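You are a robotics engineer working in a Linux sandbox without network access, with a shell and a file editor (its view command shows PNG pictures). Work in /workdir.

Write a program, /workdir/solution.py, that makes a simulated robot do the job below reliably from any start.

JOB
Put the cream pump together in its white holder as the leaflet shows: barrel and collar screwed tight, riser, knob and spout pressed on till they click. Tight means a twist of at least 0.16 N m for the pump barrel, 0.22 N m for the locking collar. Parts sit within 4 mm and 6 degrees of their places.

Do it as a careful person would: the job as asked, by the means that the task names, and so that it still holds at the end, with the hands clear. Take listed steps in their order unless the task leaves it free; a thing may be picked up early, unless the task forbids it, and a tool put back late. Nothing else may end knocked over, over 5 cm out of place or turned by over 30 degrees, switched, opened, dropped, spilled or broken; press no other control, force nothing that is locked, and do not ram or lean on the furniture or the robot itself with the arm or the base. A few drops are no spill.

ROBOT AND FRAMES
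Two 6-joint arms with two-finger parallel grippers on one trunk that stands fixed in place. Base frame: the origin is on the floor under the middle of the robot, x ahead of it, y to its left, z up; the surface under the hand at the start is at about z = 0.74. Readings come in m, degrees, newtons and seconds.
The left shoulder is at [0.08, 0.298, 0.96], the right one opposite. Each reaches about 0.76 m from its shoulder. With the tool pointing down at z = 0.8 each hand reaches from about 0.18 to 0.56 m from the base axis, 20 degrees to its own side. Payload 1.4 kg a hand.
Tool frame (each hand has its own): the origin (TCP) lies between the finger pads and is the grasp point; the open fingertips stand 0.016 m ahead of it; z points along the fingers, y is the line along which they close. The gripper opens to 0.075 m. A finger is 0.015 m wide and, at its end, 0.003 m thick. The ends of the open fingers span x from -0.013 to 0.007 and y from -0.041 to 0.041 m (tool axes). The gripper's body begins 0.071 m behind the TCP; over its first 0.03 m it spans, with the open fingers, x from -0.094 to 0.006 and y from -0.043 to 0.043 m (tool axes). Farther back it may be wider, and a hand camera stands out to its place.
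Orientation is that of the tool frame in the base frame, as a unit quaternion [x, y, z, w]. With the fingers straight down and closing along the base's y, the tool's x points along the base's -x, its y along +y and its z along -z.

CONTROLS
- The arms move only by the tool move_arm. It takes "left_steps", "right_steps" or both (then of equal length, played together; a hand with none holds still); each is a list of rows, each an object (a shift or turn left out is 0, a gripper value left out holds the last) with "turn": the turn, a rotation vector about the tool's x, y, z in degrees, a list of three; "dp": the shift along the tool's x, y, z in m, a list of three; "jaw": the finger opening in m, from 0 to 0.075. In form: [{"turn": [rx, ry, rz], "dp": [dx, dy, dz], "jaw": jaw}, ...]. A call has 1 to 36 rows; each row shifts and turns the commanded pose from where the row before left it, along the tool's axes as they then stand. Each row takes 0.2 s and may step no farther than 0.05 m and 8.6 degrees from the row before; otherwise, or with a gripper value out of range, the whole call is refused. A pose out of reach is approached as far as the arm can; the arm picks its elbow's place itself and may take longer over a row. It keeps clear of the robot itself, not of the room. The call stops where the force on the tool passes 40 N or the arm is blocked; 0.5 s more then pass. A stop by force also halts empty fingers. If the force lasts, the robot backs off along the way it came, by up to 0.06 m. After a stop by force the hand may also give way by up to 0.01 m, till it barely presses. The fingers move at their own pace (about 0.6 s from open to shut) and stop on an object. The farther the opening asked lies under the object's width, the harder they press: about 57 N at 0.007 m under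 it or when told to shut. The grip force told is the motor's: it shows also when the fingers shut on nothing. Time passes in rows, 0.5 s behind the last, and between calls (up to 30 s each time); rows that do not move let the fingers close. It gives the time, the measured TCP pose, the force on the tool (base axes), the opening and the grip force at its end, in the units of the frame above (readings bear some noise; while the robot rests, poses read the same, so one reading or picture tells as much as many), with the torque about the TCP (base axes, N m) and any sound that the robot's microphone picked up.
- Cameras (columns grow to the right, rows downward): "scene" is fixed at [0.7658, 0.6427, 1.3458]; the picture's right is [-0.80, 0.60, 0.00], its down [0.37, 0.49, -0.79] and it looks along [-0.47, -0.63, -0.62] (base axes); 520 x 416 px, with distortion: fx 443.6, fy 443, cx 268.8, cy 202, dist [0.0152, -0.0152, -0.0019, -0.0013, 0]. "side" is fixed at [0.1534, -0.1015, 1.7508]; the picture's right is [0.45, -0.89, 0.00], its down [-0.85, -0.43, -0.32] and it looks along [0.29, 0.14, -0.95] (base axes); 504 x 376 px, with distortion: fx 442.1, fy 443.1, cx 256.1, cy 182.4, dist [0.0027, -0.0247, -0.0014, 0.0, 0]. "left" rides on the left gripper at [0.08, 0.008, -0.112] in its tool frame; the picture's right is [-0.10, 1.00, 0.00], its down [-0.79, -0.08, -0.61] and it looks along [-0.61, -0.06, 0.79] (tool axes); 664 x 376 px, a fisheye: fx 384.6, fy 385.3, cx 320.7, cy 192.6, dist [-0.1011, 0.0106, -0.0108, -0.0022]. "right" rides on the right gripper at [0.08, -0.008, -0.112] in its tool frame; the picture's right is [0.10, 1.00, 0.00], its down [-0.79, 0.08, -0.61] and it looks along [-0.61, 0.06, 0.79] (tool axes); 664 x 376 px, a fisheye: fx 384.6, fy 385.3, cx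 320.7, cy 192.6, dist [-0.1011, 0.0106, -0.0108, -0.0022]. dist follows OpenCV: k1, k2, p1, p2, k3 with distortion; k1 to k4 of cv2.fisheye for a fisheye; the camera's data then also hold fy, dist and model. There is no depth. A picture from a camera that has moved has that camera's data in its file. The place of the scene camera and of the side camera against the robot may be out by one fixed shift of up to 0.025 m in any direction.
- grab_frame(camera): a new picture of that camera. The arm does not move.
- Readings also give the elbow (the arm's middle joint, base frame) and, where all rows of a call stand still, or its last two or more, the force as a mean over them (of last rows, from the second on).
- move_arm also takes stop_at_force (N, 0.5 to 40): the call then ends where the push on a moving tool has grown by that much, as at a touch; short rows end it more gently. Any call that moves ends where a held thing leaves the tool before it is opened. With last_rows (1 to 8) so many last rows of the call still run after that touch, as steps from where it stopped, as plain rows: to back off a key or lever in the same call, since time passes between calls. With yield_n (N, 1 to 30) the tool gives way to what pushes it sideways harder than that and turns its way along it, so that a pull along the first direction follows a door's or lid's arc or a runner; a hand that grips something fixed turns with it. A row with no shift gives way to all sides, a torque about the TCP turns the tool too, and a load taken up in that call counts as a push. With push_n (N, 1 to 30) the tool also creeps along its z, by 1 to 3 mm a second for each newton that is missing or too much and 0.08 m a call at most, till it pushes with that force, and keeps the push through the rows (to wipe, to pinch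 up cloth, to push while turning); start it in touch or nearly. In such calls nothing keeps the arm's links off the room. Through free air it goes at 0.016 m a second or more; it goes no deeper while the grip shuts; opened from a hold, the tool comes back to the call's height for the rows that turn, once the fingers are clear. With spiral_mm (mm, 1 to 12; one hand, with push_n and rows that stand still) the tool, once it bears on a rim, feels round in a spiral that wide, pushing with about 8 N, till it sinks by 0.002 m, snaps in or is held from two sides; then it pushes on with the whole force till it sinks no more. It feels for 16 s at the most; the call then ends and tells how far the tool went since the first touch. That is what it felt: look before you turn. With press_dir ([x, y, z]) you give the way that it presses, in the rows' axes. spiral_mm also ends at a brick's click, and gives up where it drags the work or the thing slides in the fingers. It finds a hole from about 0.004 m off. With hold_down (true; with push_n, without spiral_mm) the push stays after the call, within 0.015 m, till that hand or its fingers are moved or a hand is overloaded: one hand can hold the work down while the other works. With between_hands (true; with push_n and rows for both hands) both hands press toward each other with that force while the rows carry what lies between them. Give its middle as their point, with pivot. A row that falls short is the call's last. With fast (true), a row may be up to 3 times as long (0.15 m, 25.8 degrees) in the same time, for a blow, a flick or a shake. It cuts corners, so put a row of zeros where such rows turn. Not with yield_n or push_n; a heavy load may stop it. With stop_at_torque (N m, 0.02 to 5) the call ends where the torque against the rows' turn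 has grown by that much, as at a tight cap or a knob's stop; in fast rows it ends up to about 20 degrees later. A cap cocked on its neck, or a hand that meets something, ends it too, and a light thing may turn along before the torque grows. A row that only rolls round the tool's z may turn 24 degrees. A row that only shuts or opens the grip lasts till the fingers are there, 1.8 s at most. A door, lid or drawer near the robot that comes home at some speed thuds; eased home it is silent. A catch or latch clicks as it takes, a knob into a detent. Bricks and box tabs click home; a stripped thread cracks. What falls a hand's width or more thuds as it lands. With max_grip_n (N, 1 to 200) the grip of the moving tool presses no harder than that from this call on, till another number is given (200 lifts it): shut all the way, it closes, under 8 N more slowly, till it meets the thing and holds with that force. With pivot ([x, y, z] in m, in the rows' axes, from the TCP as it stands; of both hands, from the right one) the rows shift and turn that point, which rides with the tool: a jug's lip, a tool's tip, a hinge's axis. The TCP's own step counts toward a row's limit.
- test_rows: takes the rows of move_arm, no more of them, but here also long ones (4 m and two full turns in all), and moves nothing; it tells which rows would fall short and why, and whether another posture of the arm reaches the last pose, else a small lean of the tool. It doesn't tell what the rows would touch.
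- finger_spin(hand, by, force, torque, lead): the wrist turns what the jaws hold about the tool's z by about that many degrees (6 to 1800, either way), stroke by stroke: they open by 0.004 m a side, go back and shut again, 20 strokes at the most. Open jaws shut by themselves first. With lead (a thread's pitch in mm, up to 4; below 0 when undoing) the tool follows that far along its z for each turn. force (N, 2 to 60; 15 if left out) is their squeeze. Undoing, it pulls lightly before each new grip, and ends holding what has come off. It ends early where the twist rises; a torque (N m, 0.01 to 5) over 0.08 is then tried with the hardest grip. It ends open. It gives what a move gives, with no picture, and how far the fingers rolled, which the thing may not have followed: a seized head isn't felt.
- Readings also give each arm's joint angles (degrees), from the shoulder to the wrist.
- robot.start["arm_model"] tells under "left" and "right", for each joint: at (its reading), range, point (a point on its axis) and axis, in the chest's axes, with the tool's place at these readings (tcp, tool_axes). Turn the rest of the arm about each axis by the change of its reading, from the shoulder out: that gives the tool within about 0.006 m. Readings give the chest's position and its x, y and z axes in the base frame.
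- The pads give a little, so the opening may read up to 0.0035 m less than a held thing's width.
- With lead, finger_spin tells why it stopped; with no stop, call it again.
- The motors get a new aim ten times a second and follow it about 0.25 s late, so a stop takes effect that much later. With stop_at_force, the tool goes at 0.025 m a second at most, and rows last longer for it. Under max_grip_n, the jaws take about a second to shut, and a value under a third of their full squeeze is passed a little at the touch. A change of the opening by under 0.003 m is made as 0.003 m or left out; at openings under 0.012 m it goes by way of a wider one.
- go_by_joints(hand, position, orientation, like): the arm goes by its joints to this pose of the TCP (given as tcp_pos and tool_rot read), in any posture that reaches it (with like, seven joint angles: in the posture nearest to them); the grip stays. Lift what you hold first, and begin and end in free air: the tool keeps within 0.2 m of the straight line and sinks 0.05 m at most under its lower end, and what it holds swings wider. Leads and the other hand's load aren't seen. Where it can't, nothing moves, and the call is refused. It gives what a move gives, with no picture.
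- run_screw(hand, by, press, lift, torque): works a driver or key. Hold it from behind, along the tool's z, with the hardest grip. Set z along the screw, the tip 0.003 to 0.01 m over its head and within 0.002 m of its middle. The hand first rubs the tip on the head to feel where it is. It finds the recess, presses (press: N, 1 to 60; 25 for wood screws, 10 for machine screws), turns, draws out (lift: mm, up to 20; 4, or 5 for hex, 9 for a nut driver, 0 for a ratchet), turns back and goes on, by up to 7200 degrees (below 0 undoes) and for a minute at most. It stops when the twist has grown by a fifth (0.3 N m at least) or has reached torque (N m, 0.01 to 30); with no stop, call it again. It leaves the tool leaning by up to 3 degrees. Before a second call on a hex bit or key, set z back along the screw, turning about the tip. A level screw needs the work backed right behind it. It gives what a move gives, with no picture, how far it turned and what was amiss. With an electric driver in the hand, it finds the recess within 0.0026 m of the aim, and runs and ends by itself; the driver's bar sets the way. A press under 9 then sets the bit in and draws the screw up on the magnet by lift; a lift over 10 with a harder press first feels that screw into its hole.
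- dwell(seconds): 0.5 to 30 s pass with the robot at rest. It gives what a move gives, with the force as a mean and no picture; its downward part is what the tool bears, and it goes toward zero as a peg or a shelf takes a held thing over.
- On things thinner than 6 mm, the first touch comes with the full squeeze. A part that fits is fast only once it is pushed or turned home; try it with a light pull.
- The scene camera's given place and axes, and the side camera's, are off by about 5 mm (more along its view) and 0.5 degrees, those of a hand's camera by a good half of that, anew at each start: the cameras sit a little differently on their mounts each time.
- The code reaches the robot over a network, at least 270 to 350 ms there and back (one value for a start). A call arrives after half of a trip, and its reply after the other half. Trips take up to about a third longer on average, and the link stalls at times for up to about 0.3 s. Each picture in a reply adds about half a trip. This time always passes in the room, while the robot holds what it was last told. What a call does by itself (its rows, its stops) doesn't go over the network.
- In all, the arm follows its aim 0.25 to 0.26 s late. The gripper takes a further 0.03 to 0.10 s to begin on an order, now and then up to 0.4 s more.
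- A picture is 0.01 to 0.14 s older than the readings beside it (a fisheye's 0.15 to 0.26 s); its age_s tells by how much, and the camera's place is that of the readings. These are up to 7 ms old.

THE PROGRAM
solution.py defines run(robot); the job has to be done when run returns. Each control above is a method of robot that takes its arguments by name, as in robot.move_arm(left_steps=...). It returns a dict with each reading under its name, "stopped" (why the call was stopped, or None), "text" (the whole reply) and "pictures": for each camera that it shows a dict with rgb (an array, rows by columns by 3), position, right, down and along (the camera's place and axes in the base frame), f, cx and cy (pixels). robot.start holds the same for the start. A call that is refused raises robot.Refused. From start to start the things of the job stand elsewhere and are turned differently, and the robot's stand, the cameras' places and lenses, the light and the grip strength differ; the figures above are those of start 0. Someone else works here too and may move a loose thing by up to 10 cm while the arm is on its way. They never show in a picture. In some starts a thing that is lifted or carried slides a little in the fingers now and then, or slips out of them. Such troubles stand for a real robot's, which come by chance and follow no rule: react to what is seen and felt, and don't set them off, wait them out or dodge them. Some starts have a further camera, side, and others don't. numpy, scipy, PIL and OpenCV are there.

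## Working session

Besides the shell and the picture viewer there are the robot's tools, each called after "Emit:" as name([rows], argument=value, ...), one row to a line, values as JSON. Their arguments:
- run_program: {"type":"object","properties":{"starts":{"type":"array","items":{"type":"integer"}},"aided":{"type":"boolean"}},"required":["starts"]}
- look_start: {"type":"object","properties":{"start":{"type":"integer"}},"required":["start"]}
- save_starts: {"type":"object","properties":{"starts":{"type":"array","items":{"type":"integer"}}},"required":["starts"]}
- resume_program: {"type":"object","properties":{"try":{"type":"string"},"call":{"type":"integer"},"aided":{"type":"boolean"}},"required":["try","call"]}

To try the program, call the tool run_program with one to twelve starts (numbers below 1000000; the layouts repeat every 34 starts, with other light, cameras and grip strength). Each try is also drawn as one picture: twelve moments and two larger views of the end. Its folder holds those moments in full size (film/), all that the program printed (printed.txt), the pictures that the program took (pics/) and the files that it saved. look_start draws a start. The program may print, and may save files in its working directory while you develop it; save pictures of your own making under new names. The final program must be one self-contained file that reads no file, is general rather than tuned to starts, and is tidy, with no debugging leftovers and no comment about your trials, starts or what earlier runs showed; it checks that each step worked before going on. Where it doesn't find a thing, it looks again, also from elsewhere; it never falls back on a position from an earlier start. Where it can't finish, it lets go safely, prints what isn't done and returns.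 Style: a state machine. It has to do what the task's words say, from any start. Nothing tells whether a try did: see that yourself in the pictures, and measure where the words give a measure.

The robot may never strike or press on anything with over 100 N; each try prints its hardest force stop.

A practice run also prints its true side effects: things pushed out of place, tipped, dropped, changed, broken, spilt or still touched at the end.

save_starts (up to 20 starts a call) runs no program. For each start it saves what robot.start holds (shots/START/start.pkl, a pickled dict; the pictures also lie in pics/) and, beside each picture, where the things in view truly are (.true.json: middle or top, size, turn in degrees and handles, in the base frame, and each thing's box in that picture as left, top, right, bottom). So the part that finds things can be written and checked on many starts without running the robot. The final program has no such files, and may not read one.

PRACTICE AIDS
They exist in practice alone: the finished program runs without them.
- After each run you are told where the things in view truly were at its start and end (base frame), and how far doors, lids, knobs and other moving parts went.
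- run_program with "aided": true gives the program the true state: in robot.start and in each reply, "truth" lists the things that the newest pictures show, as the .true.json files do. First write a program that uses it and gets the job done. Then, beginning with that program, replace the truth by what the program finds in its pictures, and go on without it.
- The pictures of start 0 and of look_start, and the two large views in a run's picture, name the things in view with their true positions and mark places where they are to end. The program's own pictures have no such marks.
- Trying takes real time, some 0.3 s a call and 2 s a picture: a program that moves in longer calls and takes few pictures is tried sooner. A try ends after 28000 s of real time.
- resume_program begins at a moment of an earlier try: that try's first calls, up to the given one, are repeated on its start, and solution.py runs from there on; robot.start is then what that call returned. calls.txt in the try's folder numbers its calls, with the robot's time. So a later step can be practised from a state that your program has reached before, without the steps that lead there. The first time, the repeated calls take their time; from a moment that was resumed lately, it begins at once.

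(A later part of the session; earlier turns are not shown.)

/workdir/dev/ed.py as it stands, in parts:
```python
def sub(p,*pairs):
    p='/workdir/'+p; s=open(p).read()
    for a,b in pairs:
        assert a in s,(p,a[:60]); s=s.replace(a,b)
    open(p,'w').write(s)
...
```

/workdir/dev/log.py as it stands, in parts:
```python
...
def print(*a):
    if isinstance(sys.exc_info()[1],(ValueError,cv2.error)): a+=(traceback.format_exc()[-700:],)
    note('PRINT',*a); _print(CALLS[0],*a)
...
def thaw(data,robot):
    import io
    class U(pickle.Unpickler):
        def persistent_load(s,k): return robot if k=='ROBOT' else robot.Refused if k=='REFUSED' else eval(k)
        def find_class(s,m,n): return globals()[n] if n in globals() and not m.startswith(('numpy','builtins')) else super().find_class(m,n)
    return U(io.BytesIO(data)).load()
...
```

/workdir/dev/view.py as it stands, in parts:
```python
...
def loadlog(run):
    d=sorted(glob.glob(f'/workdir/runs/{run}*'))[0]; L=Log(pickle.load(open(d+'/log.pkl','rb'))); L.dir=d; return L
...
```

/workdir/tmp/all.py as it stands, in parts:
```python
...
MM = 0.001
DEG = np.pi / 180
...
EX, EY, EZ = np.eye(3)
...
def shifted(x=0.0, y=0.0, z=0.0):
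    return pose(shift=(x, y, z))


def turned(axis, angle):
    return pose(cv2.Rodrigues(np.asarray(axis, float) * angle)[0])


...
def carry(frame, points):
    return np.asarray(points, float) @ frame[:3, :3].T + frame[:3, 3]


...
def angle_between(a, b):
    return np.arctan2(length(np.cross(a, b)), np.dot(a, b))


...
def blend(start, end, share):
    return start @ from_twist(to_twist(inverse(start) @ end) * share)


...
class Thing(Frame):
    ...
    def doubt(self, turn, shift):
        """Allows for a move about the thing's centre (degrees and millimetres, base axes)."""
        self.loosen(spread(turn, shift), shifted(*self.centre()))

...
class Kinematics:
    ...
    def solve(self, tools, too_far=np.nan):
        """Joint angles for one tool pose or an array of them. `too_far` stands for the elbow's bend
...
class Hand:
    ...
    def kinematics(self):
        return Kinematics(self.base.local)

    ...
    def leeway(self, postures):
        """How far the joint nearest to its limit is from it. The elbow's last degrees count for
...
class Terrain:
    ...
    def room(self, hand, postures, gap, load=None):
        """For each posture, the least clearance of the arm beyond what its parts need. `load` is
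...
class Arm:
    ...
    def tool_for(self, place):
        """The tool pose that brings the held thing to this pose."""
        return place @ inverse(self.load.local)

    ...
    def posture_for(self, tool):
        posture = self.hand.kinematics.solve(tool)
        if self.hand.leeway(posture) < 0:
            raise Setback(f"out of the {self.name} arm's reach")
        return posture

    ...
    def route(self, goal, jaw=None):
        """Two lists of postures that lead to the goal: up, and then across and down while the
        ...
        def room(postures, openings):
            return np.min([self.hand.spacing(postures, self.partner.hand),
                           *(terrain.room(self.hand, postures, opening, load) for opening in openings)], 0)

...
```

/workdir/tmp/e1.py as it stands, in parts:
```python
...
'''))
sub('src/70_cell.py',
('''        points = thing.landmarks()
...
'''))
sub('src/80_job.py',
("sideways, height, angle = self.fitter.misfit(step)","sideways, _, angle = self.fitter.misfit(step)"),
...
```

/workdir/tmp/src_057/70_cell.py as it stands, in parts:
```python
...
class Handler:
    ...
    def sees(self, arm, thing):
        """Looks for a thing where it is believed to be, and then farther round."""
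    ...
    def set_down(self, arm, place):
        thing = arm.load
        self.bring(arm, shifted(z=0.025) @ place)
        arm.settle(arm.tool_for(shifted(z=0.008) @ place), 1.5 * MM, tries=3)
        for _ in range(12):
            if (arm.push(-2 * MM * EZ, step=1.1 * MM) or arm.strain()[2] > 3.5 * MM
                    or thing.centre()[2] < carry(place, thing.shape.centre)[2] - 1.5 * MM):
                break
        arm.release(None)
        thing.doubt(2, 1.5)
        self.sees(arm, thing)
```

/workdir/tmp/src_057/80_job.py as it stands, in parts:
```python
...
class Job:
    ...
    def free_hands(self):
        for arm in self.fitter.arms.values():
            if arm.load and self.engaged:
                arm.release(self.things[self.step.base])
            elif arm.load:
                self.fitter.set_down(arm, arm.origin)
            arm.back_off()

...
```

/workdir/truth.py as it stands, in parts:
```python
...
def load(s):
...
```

View /workdir/tmp/a.png

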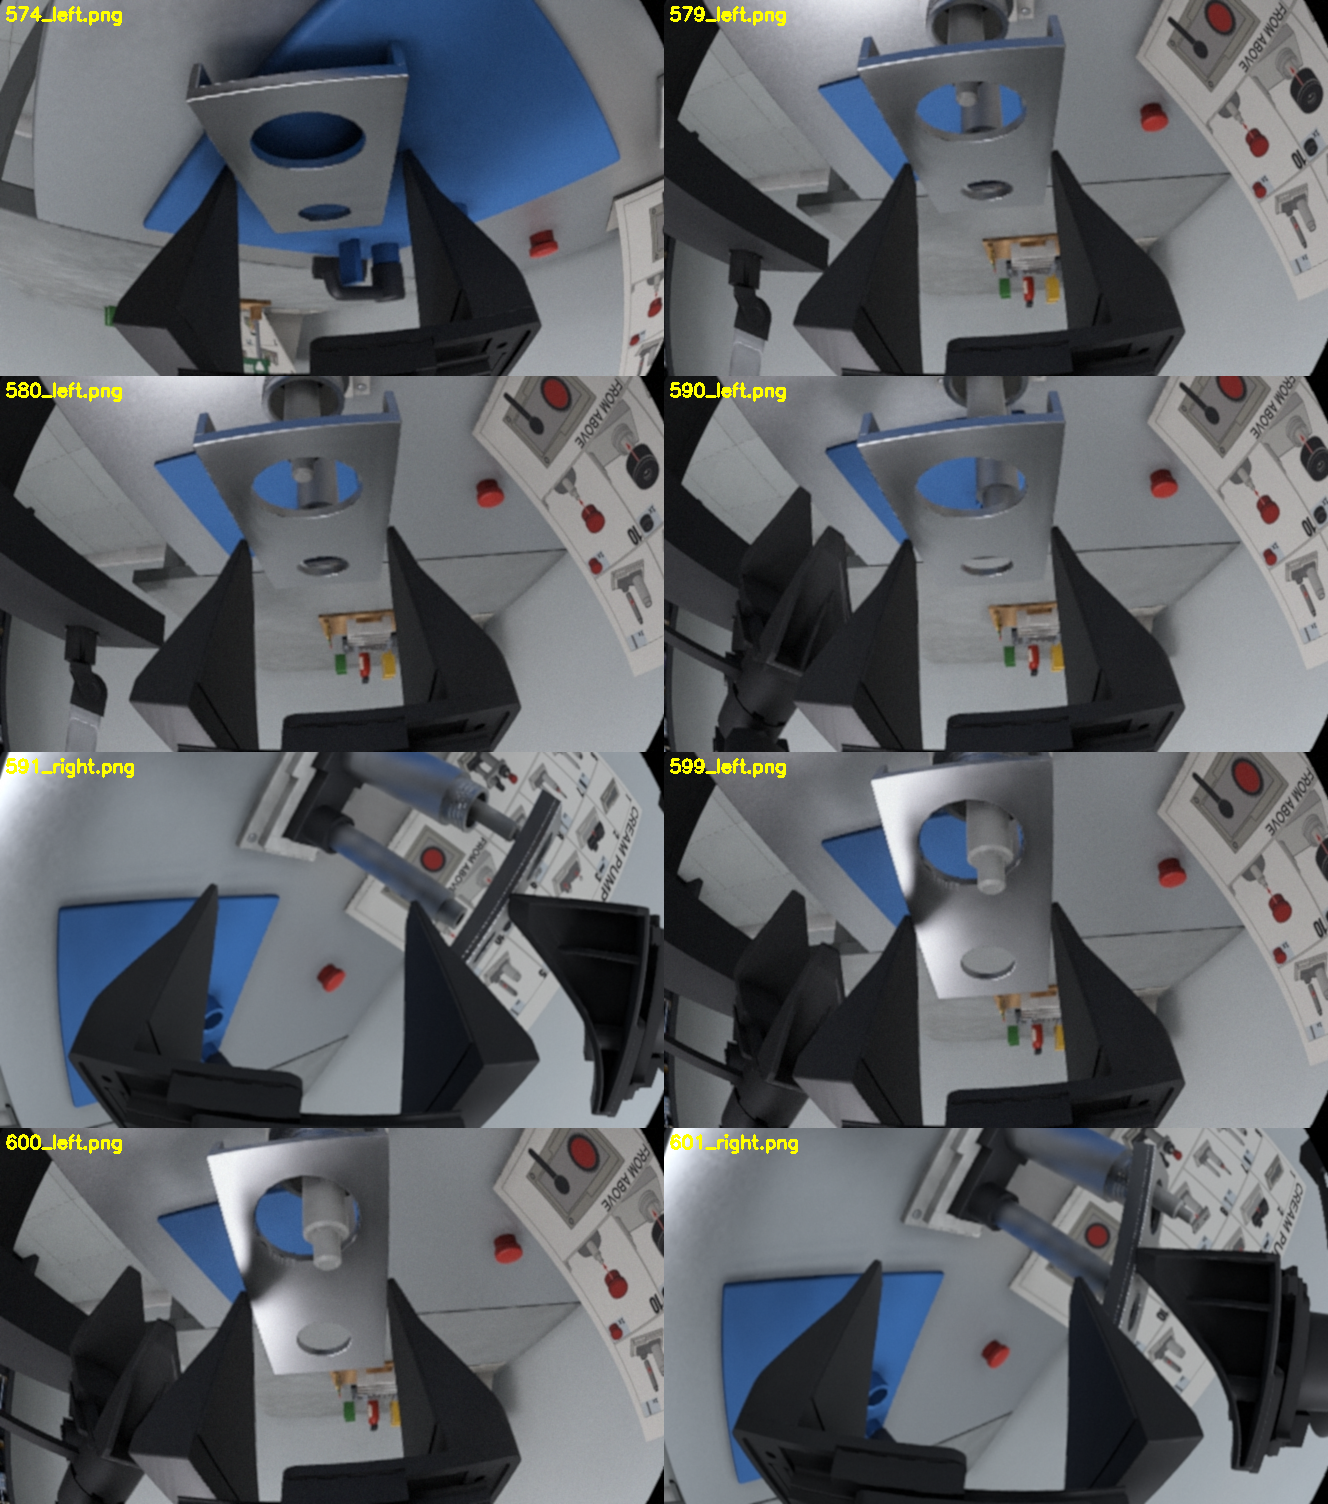

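```bash
cd /workdir && grep -n "def blend" -A6 src/00_head.py; cat src/65_steps.py; cat src/30_belief.py; sed -n 40,90p src/25_fit.py
```

```text
93:def blend(start, end, share):
94-    return start @ from_twist(to_twist(inverse(start) @ end) * share)
95-
96-
97-def about(point, turn):
98-    """A turn about a point of the base frame."""
99-    return shifted(*point) @ turn @ shifted(*-np.asarray(point))
@dataclass(frozen=True)
class Step:
    """One step of the leaflet. Heights are in millimetres above the part's seat."""
    part: str
    base: str           # the thing that it goes on or in
    seat: tuple         # in the axes of the base
    clear: float        # from this height up it is clear of the rest
    low: float          # the hand lowers it to this height
    means: str          # what takes it from there to its seat: "weight", "screw" or "press"
    play: tuple = (0.15, 0.2, 0.7)      # on its seat: degrees, millimetres sideways and in height
    gleam: tuple = ()   # of a part that ends deep within the pump: its shiny top's radius and height

    @property
    def local(self):
        return shifted(*np.multiply(self.seat, MM))


STEPS = (
    Step("body", "holder", (0, 0, 1), 9, 0, "weight", (0.5, 0.6, 0.4)),
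    Step("first ball", "body", (BARREL_X, 0, 14), 16.4, 17, "weight", gleam=(1, 12)),
    Step("second ball", "body", (RISER_X, 0, 8), 33.5, 34, "weight", gleam=(1, 12)),
    Step("barrel", "body", (BARREL_X, 0, 20.2), 10.2, 10, "screw"),
    Step("riser", "body", (RISER_X, 0, 26.4), 15.1, 2, "press"),
    Step("spring", "barrel", (0, 0, 10), 91, 62, "weight", gleam=(11, 54)),
    Step("plunger", "barrel", (0, 0, 64.8), 36.2, 0, "weight", (2, 1, 2)),
    Step("cover", "body", (0, 0, 95), 55, 0, "weight", (5.5, 1, 3)),
    Step("collar", "barrel", (0, 0, 87.6), 52.5, 9, "screw"),
    Step("knob", "plunger", (0, 0, 65.5), 9.5, 2, "press"),
    Step("spout", "riser", (0, 0, 108.6), 12.6, 2, "press"),
)


# ---------------------------------------------------------------------------------------------
# What the robot believes: a tree of uncertain frames under one Kalman filter.
# ---------------------------------------------------------------------------------------------

def spread(turn, shift):
    """Standard deviations of a twist, from degrees and millimetres (one value or three each)."""
    return np.r_[np.broadcast_to(turn, 3) * DEG, np.broadcast_to(shift, 3) * MM]


def seen(origin, target):
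    return inverse(origin.pose()) @ target.pose()


class Belief:
    def __init__(self):
        self.covariance = np.zeros((0, 0))
        self.members = []

    def enrol(self, member, deviations):
        size = len(self.covariance)
        self.covariance = np.pad(self.covariance, (0, len(deviations)))
        self.covariance[size:, size:] = np.diag(np.square(deviations))
        self.members.append(member)
        return slice(size, size + len(deviations))

    def dismiss(self, count):
        """Forgets the members that came last."""
        del self.members[len(self.members) - count:]
        size = self.members[-1].part.stop
        self.covariance = self.covariance[:size, :size].copy()

    def rewrite(self, part, rows, noise):
        """Makes a part of the state a linear function of the old state, plus noise."""
        self.covariance[part] = rows @ self.covariance
        self.covariance[:, part] = self.covariance @ rows.T
        self.covariance[part, part] += noise

    def rows(self, part):
        return np.eye(part.stop - part.start, len(self.covariance), part.start)

    @staticmethod
    def between(origin, target):
        """The pose of one frame in another, and how it depends on the state."""
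        relative = seen(origin, target)
        return relative, target.jacobian() - adjoint(inverse(relative)) @ origin.jacobian()

    def constrain(self, rows, deviation):
        """Takes in that these functions of the state are right to within `deviation`."""
        cross = self.covariance @ rows.T
        self.covariance -= cross @ np.linalg.solve(rows @ cross + deviation ** 2 * np.eye(len(rows)), cross.T)

    def observe(self, pairs, fits, slack, wobble):
        """Takes in fits of one frame's pose in another. `slack` is the covariance of what the fits
        may be wrong by, and `wobble` one of the state that is added if they come as a surprise."""
        information = block_diag(*(fit.information for fit in fits))
        rows = np.vstack([self.between(*pair)[1] for pair in pairs])

        def misses():
            return np.concatenate([to_twist(inverse(seen(*pair)) @ fit.relative)
                                   for pair, fit in zip(pairs, fits)])

        for scale in (0, 1, 4, 16):
            cross = (self.covariance + scale * wobble) @ rows.T
            gain = np.linalg.solve(np.eye(len(rows)) + information @ (rows @ cross + slack), information)
            if misses() @ gain @ misses() < 10 + 1.5 * len(rows):
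                break
        moved = np.zeros(len(cross))
        for _ in range(2):
            step = cross @ gain @ (misses() + rows @ moved) - moved
            moved += step
            for member in self.members:
                member.nudge(step[member.part])
        shrink = cross @ gain @ cross.T
        self.covariance += scale * wobble - (shrink + shrink.T) / 2


class Frame:
    def __init__(self, belief, parent, local, deviations):
        self.belief, self.parent, self.local = belief, parent, local
        self.part = belief.enrol(self, deviations)

    def pose(self):
        return self.parent.pose() @ self.local if self.parent else self.local

    def jacobian(self):
        rows = self.belief.rows(self.part)
        return rows + adjoint(inverse(self.local)) @ self.parent.jacobian() if self.parent else rows

    def nudge(self, step):
        self.local = self.local @ from_twist(step)

    def reset(self, parent, local):
        """Puts the frame somewhere new and forgets what was known of it."""
        self.parent, self.local = parent, local
        self.belief.rewrite(self.part, 0 * self.belief.rows(self.part), 0)

    def attach(self, parent):
        """Hands the frame over to another parent where it stands."""
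        local, rows = (self.belief.between(parent, self) if parent
                       else (self.pose(), self.jacobian()))
        self.parent, self.local = parent, local
        self.belief.rewrite(self.part, rows, 0)

    def move_axes(self, move):
        self.local = self.local @ move
        self.belief.rewrite(self.part, adjoint(inverse(move)) @ self.belief.rows(self.part), 0)

    def unseen_move(self, deviations, pivot):
        """The covariance of a move told in the axes of `pivot`, a pose in the base frame."""
        rates = self.belief.rows(self.part).T @ adjoint(inverse(self.pose()) @ pivot) * deviations
        return rates @ rates.T

    def loosen(self, deviations, pivot):
        self.belief.covariance += self.unseen_move(deviations, pivot)


class Thing(Frame):
    def __init__(self, belief, name, shape):
        super().__init__(belief, None, np.eye(4), np.zeros(6))
        self.name, self.shape, self.known, self.missed_at = name, shape, False, []

    def lose(self):
        """It isn't where it was believed to be."""
        self.missed_at.append(self.pose())
        self.reset(None, self.pose())
        self.known = False

    def centre(self):
        return carry(self.pose(), self.shape.centre)

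    def landmarks(self):
        return carry(self.pose(), self.shape.skin[::1 + len(self.shape.skin) // 30])

    def doubt(self, turn, shift):
        """Allows for a move about the thing's centre (degrees and millimetres, base axes)."""
        self.loosen(spread(turn, shift), shifted(*self.centre()))

    def straighten(self):
        """Turns the axes of a round thing about its own z so that x is level."""
        place = self.pose()
        if self.shape is BALL:
            self.move_axes(about(BALL.centre, pose(place[:3, :3].T)))
        elif self.shape in SYMMETRIC:
            self.move_axes(turned(EZ, np.arctan2(-place[2, 0], place[2, 1])))

    def lookalikes(self):
        """Moves, in its own axes, after which much of its outline would still fit: a held thing
        may have slid down between the pads, and a loose one may lie end for end."""
        if self.held() and self.shape is not BALL:
            across = self.parent.pose()[:3, 1]
            down = unit(across * across[2] - EZ) @ self.pose()[:3, :3]
            return [shifted(*down * slide * MM) for slide in range(5, 31, 5)]
        if self.parent or self.shape in (BALL, SPRING):
            return []
        return [about(self.shape.centre, turned(EX if self.shape in SYMMETRIC else EZ, np.pi))]

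    def held(self):
        return isinstance(self.parent, Hand)

    def height_doubt(self):
        return np.sqrt(np.diag(self.belief.covariance)[self.part][5])

    def wobble(self):
        """A small move that may have come about unseen."""
        if self.held():
            return self.unseen_move(spread((0.5, 1.5, 0.5), (0.7, 0.1, 0.7)), self.parent.pose())
        deviations = spread((0.3, 0.3, 1), (1, 1, 0.3)) * (self.shape is not HOLDER)
        return self.unseen_move(deviations, shifted(*self.centre()))


# The arm: swing about the upright, shoulder, elbow, wrist pitch, wrist yaw and roll.
SHOULDER_OUT, UPPER_ARM, FOREARM, WRIST = 0.02, 0.264, np.hypot(0.06, 0.245), 0.0741
AXES = (2, 1, 1, 1, 0, 2)
ELBOW_BEND = np.arctan2(0.06, 0.245)
TOOL = np.array([0.044, 0, 0.1663])
LOWEST = np.array([-148, -88, 14, -85, -85, -118]) * DEG
HIGHEST = np.array([148, 118, 175, 85, 85, 118]) * DEG
STIFFNESS = np.array([6, 6, 8, 1.2, 0.4, 0.2]) / DEG       # N m per radian


class Kinematics:
    def __init__(self, base):
        self.base = base

    def links(self, joints):
        """A frame on the axis of each joint, turned with it, and last the tool's."""
        shifts = [0, EX * SHOULDER_OUT, EZ * UPPER_ARM, (-0.06, 0, 0.245), EZ * WRIST, 0]
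        frames = [self.base]
        for axis, shift, angle in zip(AXES, shifts, np.moveaxis(joints, -1, 0)):
            step, i, j = np.tile(np.eye(4), angle.shape + (1, 1)), (axis + 1) % 3, (axis + 2) % 3
            step[..., i, i] = step[..., j, j] = np.cos(angle)
            step[..., j, i], step[..., i, j], step[..., :3, 3] = np.sin(angle), -np.sin(angle), shift
            frames.append(frames[-1] @ step)
        return frames[1:] + [frames[-1] @ pose(shift=TOOL)]

    def forward(self, joints):
        return self.links(joints)[-1]

    def rates(self, joints):
        """The tool's twist for a turn of each joint."""
        *frames, tool = self.links(joints)
        frames = inverse(tool) @ np.array(frames)
        axes = frames[range(6), :3, AXES]
        return np.c_[axes, np.cross(frames[:, :3, 3], axes)].T

    def solve(self, tools, too_far=np.nan):
        """Joint angles for one tool pose or an array of them. `too_far` stands for the elbow's bend
        where there is none."""
        tools = inverse(self.base) @ tools
        turn = tools[..., :3, :3]
        x, y, z = np.moveaxis(tools[..., :3, 3] - turn @ TOOL, -1, 0)
        swung = np.arctan2(y, x)
        cos, sin = np.cos(swung)[..., None], np.sin(swung)[..., None]
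        outward = cos * turn[..., 0, :] + sin * turn[..., 1, :]
        sideways = cos * turn[..., 1, :] - sin * turn[..., 0, :]
        pitch = np.arctan2(outward[..., 2], turn[..., 2, 2]) % (2 * np.pi)
        out = np.hypot(x, y) - SHOULDER_OUT - WRIST * np.sin(pitch)
        up = z - WRIST * np.cos(pitch)
        bend = (out ** 2 + up ** 2 - UPPER_ARM ** 2 - FOREARM ** 2) / (2 * UPPER_ARM * FOREARM)
        bend = np.where(abs(bend) < 1, np.arccos(np.clip(bend, -1, 1)), too_far)
        shoulder = np.arctan2(out, up) - np.arctan2(FOREARM * np.sin(bend),
                                                    UPPER_ARM + FOREARM * np.cos(bend))
        elbow = bend + ELBOW_BEND
        return np.stack([swung, shoulder, elbow, pitch - shoulder - elbow,
                         -np.arcsin(np.clip(sideways[..., 2], -1, 1)),
                         np.arctan2(sideways[..., 0], sideways[..., 1])], -1)


    return outline[keep]


def trace_of(picture, shape, relative, screens):
    return Trace(picture, shape, seen_outline(picture, shape, relative, screens), relative)


def fit_outlines(guesses, prior):
    """The poses at which some shapes lie best on the edges in pictures. Each guess is a picture, a
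    shape, its pose and its screens, and `prior` is the joint covariance of the poses' twists."""
    stiffness, root = np.linalg.inv(prior), np.linalg.cholesky(prior)
    parts = [slice(6 * index, 6 * index + 6) for index in range(len(guesses))]
    draws = np.random.default_rng(0).normal(size=(150, len(prior)))
    draws[0], twist = 0, np.zeros(len(prior))
    for stage in range(3):
        traces = [trace_of(picture, shape, relative @ from_twist(twist[part]), screens)
                  for (picture, shape, relative, screens), part in zip(guesses, parts)]
        doubt = np.concatenate([length(trace.jacobian @ root[part]) for trace, part in zip(traces, parts)])
        reach = np.clip(2.5 * np.percentile(doubt, 80) / 4 ** stage, 3, 45) if len(doubt) else 3
        for trace in traces:
            trace.search(reach)
        steps = draws[:int(reach * 5) - 14] @ root.T / 4 ** stage
        for blur in np.geomspace(max(1.2, reach / 7), 0.7, 6 if len(steps) > 1 else 3):
            information, pull = np.zeros((len(steps), *prior.shape)), np.zeros(steps.shape)
            for trace, part in zip(traces, parts):
                information[:, part, part], pull[:, part] = trace.pull(steps[:, part], blur)
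            steps = np.linalg.solve(information + stiffness, (pull - stiffness @ twist)[..., None])[..., 0]
        support = np.array([trace.support(steps[:, part]) for trace, part in zip(traces, parts)])
        best = np.argmax(support.sum(0) - 0.5 * (((twist + steps) @ stiffness) * (twist + steps)).sum(1))
        for part in parts:
            twist[part] = to_twist(from_twist(twist[part]) @ from_twist(steps[best, part]))
        if reach == 3:
            break
    return [Fit(guess[2] @ from_twist(twist[part]), information[best, part, part], found, trace.weights.sum())
            for guess, part, found, trace in zip(guesses, parts, support[:, best], traces)]


def slack_of(shape, relative):
    """What the fit of a shape may be wrong by as a whole, as its model isn't exact."""
    toward = inverse(relative)[:3, 3] - shape.centre
    slack = np.diag(spread(0.25, 0.15) ** 2)
    slack[3:, 3:] += np.outer(toward, toward) * (0.25 * MM / shape.radius) ** 2
    return slack * (16 if shape.tone == "coil" else 1)
```

```bash
cd /workdir && cat src/35_hand.py | sed -n 45,112p; cat src/55_grasp.py | sed -n 1,156p
```

```text
        _, shoulder, elbow, wrist, yaw, _, tool = self.nominal.links(joints)
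        masses = [(carry(tool, (-0.04, 0, -0.11)), 1.0), (0.4 * elbow[:3, 3] + 0.6 * wrist[:3, 3], 1.0),
                  (0.5 * shoulder[:3, 3] + 0.5 * elbow[:3, 3], 1.4)]
        hinges = (shoulder, 1, 3), (elbow, 1, 2), (wrist, 1, 1), (yaw, 0, 1)
        loads = [np.cross(EZ, sum(mass * (point - frame[:3, 3]) for point, mass in masses[:count]))
                 @ frame[:3, axis] for frame, axis, count in hinges]
        return np.c_[np.eye(6), np.eye(6)[:, 1:5] * (np.array(loads) - (0.7, 0.38, 0, 0)), np.eye(6)]

    def posture(self):
        """The true joint angles."""
        return self.joints + self.influence(self.joints) @ self.errors

    def reading_at(self, posture):
        """What the tool's pose will read in this true posture."""
        joints = posture
        for _ in range(2):
            joints = posture - self.influence(joints) @ self.errors
        return self.nominal.forward(joints)

    def leeway(self, postures):
        """How far the joint nearest to its limit is from it. The elbow's last degrees count for
        less, as they add little reach."""
        offsets = self.errors[:6]
        spare = np.minimum(postures - np.maximum(offsets, 0) - LOWEST,
                           HIGHEST - postures + np.minimum(offsets, 0))
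        bend = postures[..., 2] - max(offsets[2], 0) - LOWEST[2]
        spare[..., 2] = np.minimum(spare[..., 2], 0.5 * bend * abs(bend))
        return np.nan_to_num(spare, nan=-1).min(-1)

    def spacing(self, postures, other):
        """By how much the forearm and wrist are farther from the other arm's than they must be."""
        def axis(hand, joints):
            elbow, wrist, yaw = (link[..., :3, 3] for link in hand.kinematics.links(joints)[2:5])
            return np.stack([*np.linspace(elbow, wrist, 6), yaw], -2)

        return length(axis(self, postures)[:, :, None] - axis(other, other.posture())).min((1, 2)) - 0.168

    def pose(self):
        return self.kinematics.forward(self.posture())

    def jacobian(self):
        joints = self.kinematics.rates(self.posture()) @ self.influence(self.joints)
        return joints @ self.belief.rows(self.part) + adjoint(seen(self, self.base)) @ self.base.jacobian()

    def nudge(self, step):
        self.errors = self.errors + step

    def wobble(self):
        rates = self.belief.rows(self.play).T * self.PLAY
        return rates @ rates.T

    def arrive(self, reading, gap):
        """Takes a new reading. The farther the arm went, the less is known of its play."""
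        joints = self.nominal.solve(reading, 0)
        moved = np.maximum(abs(joints - self.joints) - 0.1 * DEG, 0)
        kept = np.exp(-(moved / (15 * DEG)) ** 1.5 - (moved.max() / (40 * DEG)) ** 1.5)
        self.reading, self.joints, self.gap = reading, joints, gap
        self.errors[-6:] *= kept
        self.belief.rewrite(self.play, kept[:, None] * self.belief.rows(self.play),
                            np.diag((1 - kept ** 2) * self.PLAY ** 2))

    def pieces(self, posture=None, gap=None):
        """The shapes of hand and arm with their poses, in one posture or in several."""
        links = self.kinematics.links(self.posture() if posture is None else posture)
        return [*gripper(links[-1], self.gap if gap is None else gap),
                *((shape, links[index]) for index, shape in LINKS.items())]


# ---------------------------------------------------------------------------------------------
# Choosing grasps and viewpoints.
# ---------------------------------------------------------------------------------------------

@dataclass(frozen=True)
class Grip:
    """A place to hold a part by (millimetres): across one of its axes, or else anywhere round its z."""
    point: tuple
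    width: float
    cost: float = 0
    across: np.ndarray = None
    forward: float = 0      # how far off the middle of the pads, toward their straight edge


GRIPS = {
    BODY: (Grip((RISER_X, 0, 33), 31.8, 0.3), Grip((8, 0, 16), 36, 0, EY),
           Grip((3, -14, 10), 20.2, 3, EZ), Grip((3, 14, 10), 20.2, 3, EZ)),
    BALL: (Grip((0, 0, 7), 14), Grip((0, 0, 7), 14, 4, forward=3)),
    BARREL: (Grip((0, 0, 70), 41.2), Grip((0, 0, 50), 41.2, 0.1), Grip((0, 0, 25), 41.2, 1.5)),
    RISER: (Grip((0, 0, 94), 22), Grip((0, 0, 65), 22, 0.1), Grip((0, 0, 35), 22, 1.5)),
    SPRING: (Grip((0, 0, 45), 24), Grip((0, 0, 32), 24, 0.3), Grip((0, 0, 14), 24, 1.5)),
    PLUNGER: (Grip((0, 0, 53), 13.9), Grip((0, 0, 40), 13.9, 0.3), Grip((0, 0, 7), 25.6, 1.5)),
    COVER: (Grip((3, 0, 8), 56.2, 0, EY), Grip((-25, 0, 8), 56.2, 0.5, EY), Grip((30, 0, 8), 56.2, 0.5, EY),
            Grip((-52, 0, 11), 15, 4, EX)),
    COLLAR: (Grip((0, 0, 14), 49.5),),
    KNOB: (Grip((0, 0, 18), 35.3), Grip((0, 0, 7), 28.6, 4)),
    SPOUT: (Grip((0, 0, 17), 24.4), Grip((0, 0, 8), 24.4, 2),
            Grip((0, -34, 22), 10.3, 2, EX), Grip((0, -34, 22), 10.3, 2, EZ)),
}
SYMMETRIC = BALL, BARREL, RISER, SPRING, PLUNGER, COLLAR, KNOB
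FINGERTIP = 16 * MM
TURNS = 24          # so many grasps in a row differ only by a turn about a round part's z


@dataclass
class Grasp:
    tool: np.ndarray        # in the part's axes
    point: np.ndarray
    width: float
    cost: float
    round: bool

    @property
    def opening(self):
        return min(self.width + 0.012, OPEN)

    @property
    def pads(self):
        return carry(self.tool, [(0, side * self.width / 2, 0.01) for side in FINGERS])

    def holds_at(self, gap):
        return -0.0045 < gap - self.width < 0.002


@lru_cache
def grasps_of(shape):
    grasps, down = [], turned(EY, np.pi)
    depths = {11: 0, 7.5: 0.2, 4.5: 0.6} if shape is not BALL else {4.5: 0, 2.5: 0.5}
    for grip, depth, pitch in itertools.product(GRIPS[shape], depths, range(-170, 181, 10)):
        point = np.array(grip.point) * MM
        lean = down @ turned(EY, pitch * DEG) @ shifted(-grip.forward * MM, 0, depth * MM - FINGERTIP)
        is_round = grip.across is None
        frame = shifted(*point) @ swing(EY, EY if is_round else grip.across)
        grasps += [Grasp(frame @ turned(EZ, azimuth * DEG) @ lean, point, grip.width * MM,
                         grip.cost + depths[depth], is_round)
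                   for azimuth in range(0, 360, 360 // TURNS if is_round else 180)]
    for grasp in grasps:        # the fingers must not shut on another feature first
        fingers = gripper(grasp.tool, grasp.width + 2 * MM)[2:]
        if shape.distance(skin_of(fingers)).min() < -1.5 * MM:
            grasp.cost = np.inf
    return grasps


def rate_grasps(hand, grasps, place, terrain, lift):
    """The cost of each grasp on a part at this pose, where the hand comes and goes from above."""
    tools = place @ np.array([grasp.tool for grasp in grasps])
    postures = hand.kinematics.solve(tools)
    leeway = np.minimum(hand.leeway(postures), hand.leeway(hand.kinematics.solve(shifted(z=lift) @ tools)))
    tilt, slope = np.arccos(np.clip(-tools[:, 2, 2], -1, 1)), abs(tools[:, 2, 1])
    fine = (leeway > 3 * DEG) & (tilt < 85 * DEG) & (slope < 0.55)
    room, openings = np.full(len(grasps), -1.0), np.array([grasp.opening for grasp in grasps])
    for opening in np.unique(openings[fine]):
        group = fine & (openings == opening)
        room[group] = terrain.room(hand, postures[group], opening)
    shaky = 3 * np.exp((30 - postures[:, 2] / DEG) / 10)       # a stretched arm is hard to steer
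    tried = sum(4 * np.exp(-(length(postures - mishap) / (20 * DEG)) ** 2) for mishap in hand.mishaps)
    cost = ((tilt / (55 * DEG)) ** 2 + 8 * slope ** 2 + 2 * np.exp(-leeway / (10 * DEG)) + shaky + tried
            + 1.5 * np.exp(-np.maximum(room, -3 * MM) / (2 * MM)) + [grasp.cost / 2 for grasp in grasps])
    return np.where(room > -1.5 * MM, cost, np.inf)


def hands_clear(one, other):
    """Whether two hands can have these grasps on one part, each with the other one open."""
    for gap, other_gap in (one.width, other.opening), (one.opening, other.width):
        points = skin_of(gripper(one.tool, gap))
        if any(shape.distance(carry(inverse(place), points)).min() < 6 * MM
               for shape, place in reversed(gripper(other.tool, other_gap))):
            return False
    return True


@lru_cache
def camera_rosette():
    """Directions to look along, each with the ways that the camera may be turned on it."""
    sights = np.array([turned(EZ, azimuth * DEG) @ turned(EY, elevation * DEG) @ pose(np.c_[-EY, -EZ, EX])
                       for azimuth in range(0, 360, 15) for elevation in (12, 22, 35, 50, 65, 85)])
    turns = np.array([turned(EZ, spin * DEG) @ turned(EY, aside * DEG) @ turned(EX, -above * DEG)
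                      for spin in range(-180, 180, 30)
                      for aside, above in ((0, 3), (0, 14), (-25, 12), (25, 12))])
    return (sights[:, None] @ turns).reshape(-1, 4, 4), sights[:, :3, 2].repeat(len(turns), 0)


def hidden_by(pieces, eye, points):
    rays = points.reshape(-1, 3) - eye
    depths = [shape.thickness(carry(inverse(place), eye), rays @ place[:3, :3], 0, 1)
              for shape, place in pieces]
    return (sum(depths, np.zeros(len(rays))) > 0).reshape(points.shape[:-1])


def crosswise(eye, points, slope=0.45):
    """A preference for looking down at these points across another eye's line of sight."""
    theirs = unit((points.mean(0) - eye) * (1, 1, 0))
    return lambda views: 1.5 * ((views @ theirs) / length(views[:, :2])) ** 2 + 4 * (views[:, 2] + slope) ** 2


def viewpoints(world, hand, points, preference, but=(), gap=OPEN):
    """Postures from which a hand's camera sees these points, the best first. `preference` gives
    the cost of looking along each of several directions."""
    centre, reaches = points.mean(0), (0.16, 0.19, 0.23, 0.3)
    cameras, views = (np.concatenate([array] * len(reaches)) for array in camera_rosette())
    distances = np.repeat(reaches, len(views) // len(reaches))
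    cameras[:, :3, 3] = centre - views * distances[:, None]
    postures = hand.kinematics.solve(cameras @ inverse(hand.camera.local))
    leeway = hand.leeway(postures)
    cameras, views, distances, postures, leeway = (array[leeway > 4 * DEG] for array in
                                                   (cameras, views, distances, postures, leeway))
    local = (points - cameras[:, None, :3, 3]) @ cameras[:, :3, :3]
    own = [(shape, inverse(hand.camera.pose()) @ place) for shape, place in hand.pieces(gap=gap)[1:4]]
    hidden = ~hand.lens.shows(hand.lens.project(local), 20) | hidden_by(own, np.zeros(3), local)
    cost = (preference(views) + distances / 0.1 + np.exp(-leeway / (8 * DEG))
            + 0.15 * abs(postures - hand.posture()).max(1)
            + 6 * np.exp(-hand.spacing(postures, world.other(hand)) / 0.02))
    order, chosen = np.argsort(cost + 4 * hidden.mean(1)), {}
    other, terrain = world.other(hand).pieces(), world.terrain()
    other_arm, screens = Terrain(other), other + world.pieces(but)
    for group in np.array_split(order, 1 + len(order) // 1000):
        if len(chosen) < 60:
            group = group[other_arm.room(hand, postures[group], gap) > 18 * MM]
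            for index in group[terrain.room(hand, postures[group], gap) > 8 * MM]:
                eye = cameras[index, :3, 3]
                if tuple(eye) not in chosen and len(chosen) < 60:
                    unseen = hidden[index] | hidden_by(screens, eye, points)
                    chosen[tuple(eye)] = cost[index] + 4 * unseen.mean(), index
    return [postures[index] for _, index in sorted(chosen.values())]
```

```bash
cd /workdir/dev && python - <<'E'
from ed import *
sub('src/70_cell.py',
('''        thing.doubt(2, 1.5)
        self.sees(arm, thing)
''','''        thing.doubt(2, 1.5)
        self.sees(arm, thing)

    def put_back(self, arm):
        """Sets the held thing down where it came from: aslant, if it has turned so far in the
        fingers that the hand can't hold it level there."""
        thing, hand = arm.load, arm.hand
        aslant, terrain = arm.origin @ arm.grasp.tool @ thing.local, self.world.terrain([thing])
        for share in np.linspace(0, 1, 5):
            place = blend(arm.origin, aslant, share)
            floor, lowest = (carry(where, thing.shape.skin)[:, 2].min() for where in (arm.origin, place))
            place = shifted(z=floor - lowest) @ place
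            postures = hand.kinematics.solve(arm.tool_for(np.array([place, shifted(z=0.025) @ place])))
            if hand.leeway(postures).min() > 2 * DEG and terrain.room(hand, postures, hand.gap).min() > -2 * MM:
                break
        self.set_down(arm, place)
'''))
sub('src/80_job.py',('self.fitter.set_down(arm, arm.origin)','self.fitter.put_back(arm)'))
E
cd .. && awk 'length>110' src/*.py; ./build.sh dev/log.py && cd dev && python mock.py 032_start34 2>&1 | tail -2; cat snap.py | head -20
```

```text
            if hand.leeway(postures).min() > 2 * DEG and terrain.room(hand, postures, hand.gap).min() > -2 * MM:
2949 solution.py
The pump is together.
032_start34 478 42s 
from view import *
import io
Hand.mishaps=()
def thaw(L,call,state=None,robot=None):
    e=[e for e in L if e[0]=='snap' and e[1]==call and state in (None,e[2])][-1]
    class U(pickle.Unpickler):
        def persistent_load(s,k): return robot if k=='ROBOT' else Exception if k=='REFUSED' else eval(k)
        def find_class(s,m,n): return globals()[n] if n in globals() and not m.startswith(('numpy','builtins')) else super().find_class(m,n)
    return U(io.BytesIO(e[3])).load()
def tilt(t): return angle_between(t[:3,2],-EZ)/DEG
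def topview(W,centre,size=0.3,n=430):
    ter=W.terrain(); g=np.moveaxis(np.mgrid[size/2:-size/2:n*1j,size/2:-size/2:n*1j],0,-1)+centre[:2]
    h=ter.floors(g)[...,0]; return cv2.applyColorMap(np.uint8(np.clip(np.sqrt(np.maximum(h-TABLE,0)/0.2),0,1)*255),cv2.COLORMAP_TURBO)[...,::-1].copy()
def at_call(W,L,n):
    r=[e for e in L if e[0]=='call' and e[1]<=n and e[2]=='move_arm'][-1][4]
    for name,h in W.hands.items(): h.arrive(pose(Rotation.from_quat(r[name+'_tool_rot']).as_matrix(),r[name+'_tcp_pos']),r[name+'_finger_gap'])
```

```bash
cd /workdir/dev && python - <<'E'
from ed import *
sub('src/70_cell.py',
('''            if hand.leeway(postures).min() > 2 * DEG and terrain.room(hand, postures, hand.gap).min() > -2 * MM:
''','''            if (hand.leeway(postures).min() > 2 * DEG
                    and terrain.room(hand, postures, hand.gap).min() > -2 * MM):
'''))
E
cd .. && ./build.sh dev/log.py && cd dev && cat > b15.py <<'E'
"b15.py RUN..: put_back with a cover that has pivoted"
from snap import *
for run in sys.argv[1:]:
    L=loadlog(run); calls=[e[1] for e in L if e[0]=='note' and '== insert cover' in e[2]]
    out=[]
    for a in (0,-25,25):
        job=thaw(L,calls[0],'insert'); arm=job.arm; arm.load.local=turned(EY,a*DEG)@arm.load.local
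        def sd(arm,place): out.append('%d: tilt %.0f route %s'%(a,angle_between(place[:3,2],EZ)/DEG,arm.route(arm.posture_for(arm.tool_for(shifted(z=0.025)@place))) is not None))
        job.fitter.set_down=sd; job.fitter.put_back(arm)
    print(run,out)
E
python b15.py 055_start148 055_start149 055_start150 055_start152 055_start155 051_start130
```

```text
2950 solution.py
055_start148 ['0: tilt 8 route True', '-25: tilt 15 route True', '25: tilt 8 route True']
055_start149 ['0: tilt 8 route True', '-25: tilt 14 route True', '25: tilt 8 route True']
055_start150 ['0: tilt 0 route True', '-25: tilt 0 route True', '25: tilt 12 route True']
055_start152 ['0: tilt 1 route True', '-25: tilt 7 route True', '25: tilt 1 route True']
055_start155 ['0: tilt 1 route True', '-25: tilt 6 route True', '25: tilt 1 route True']
051_start130 ['0: tilt 0 route True', '-25: tilt 19 route True', '25: tilt 6 route True']
```

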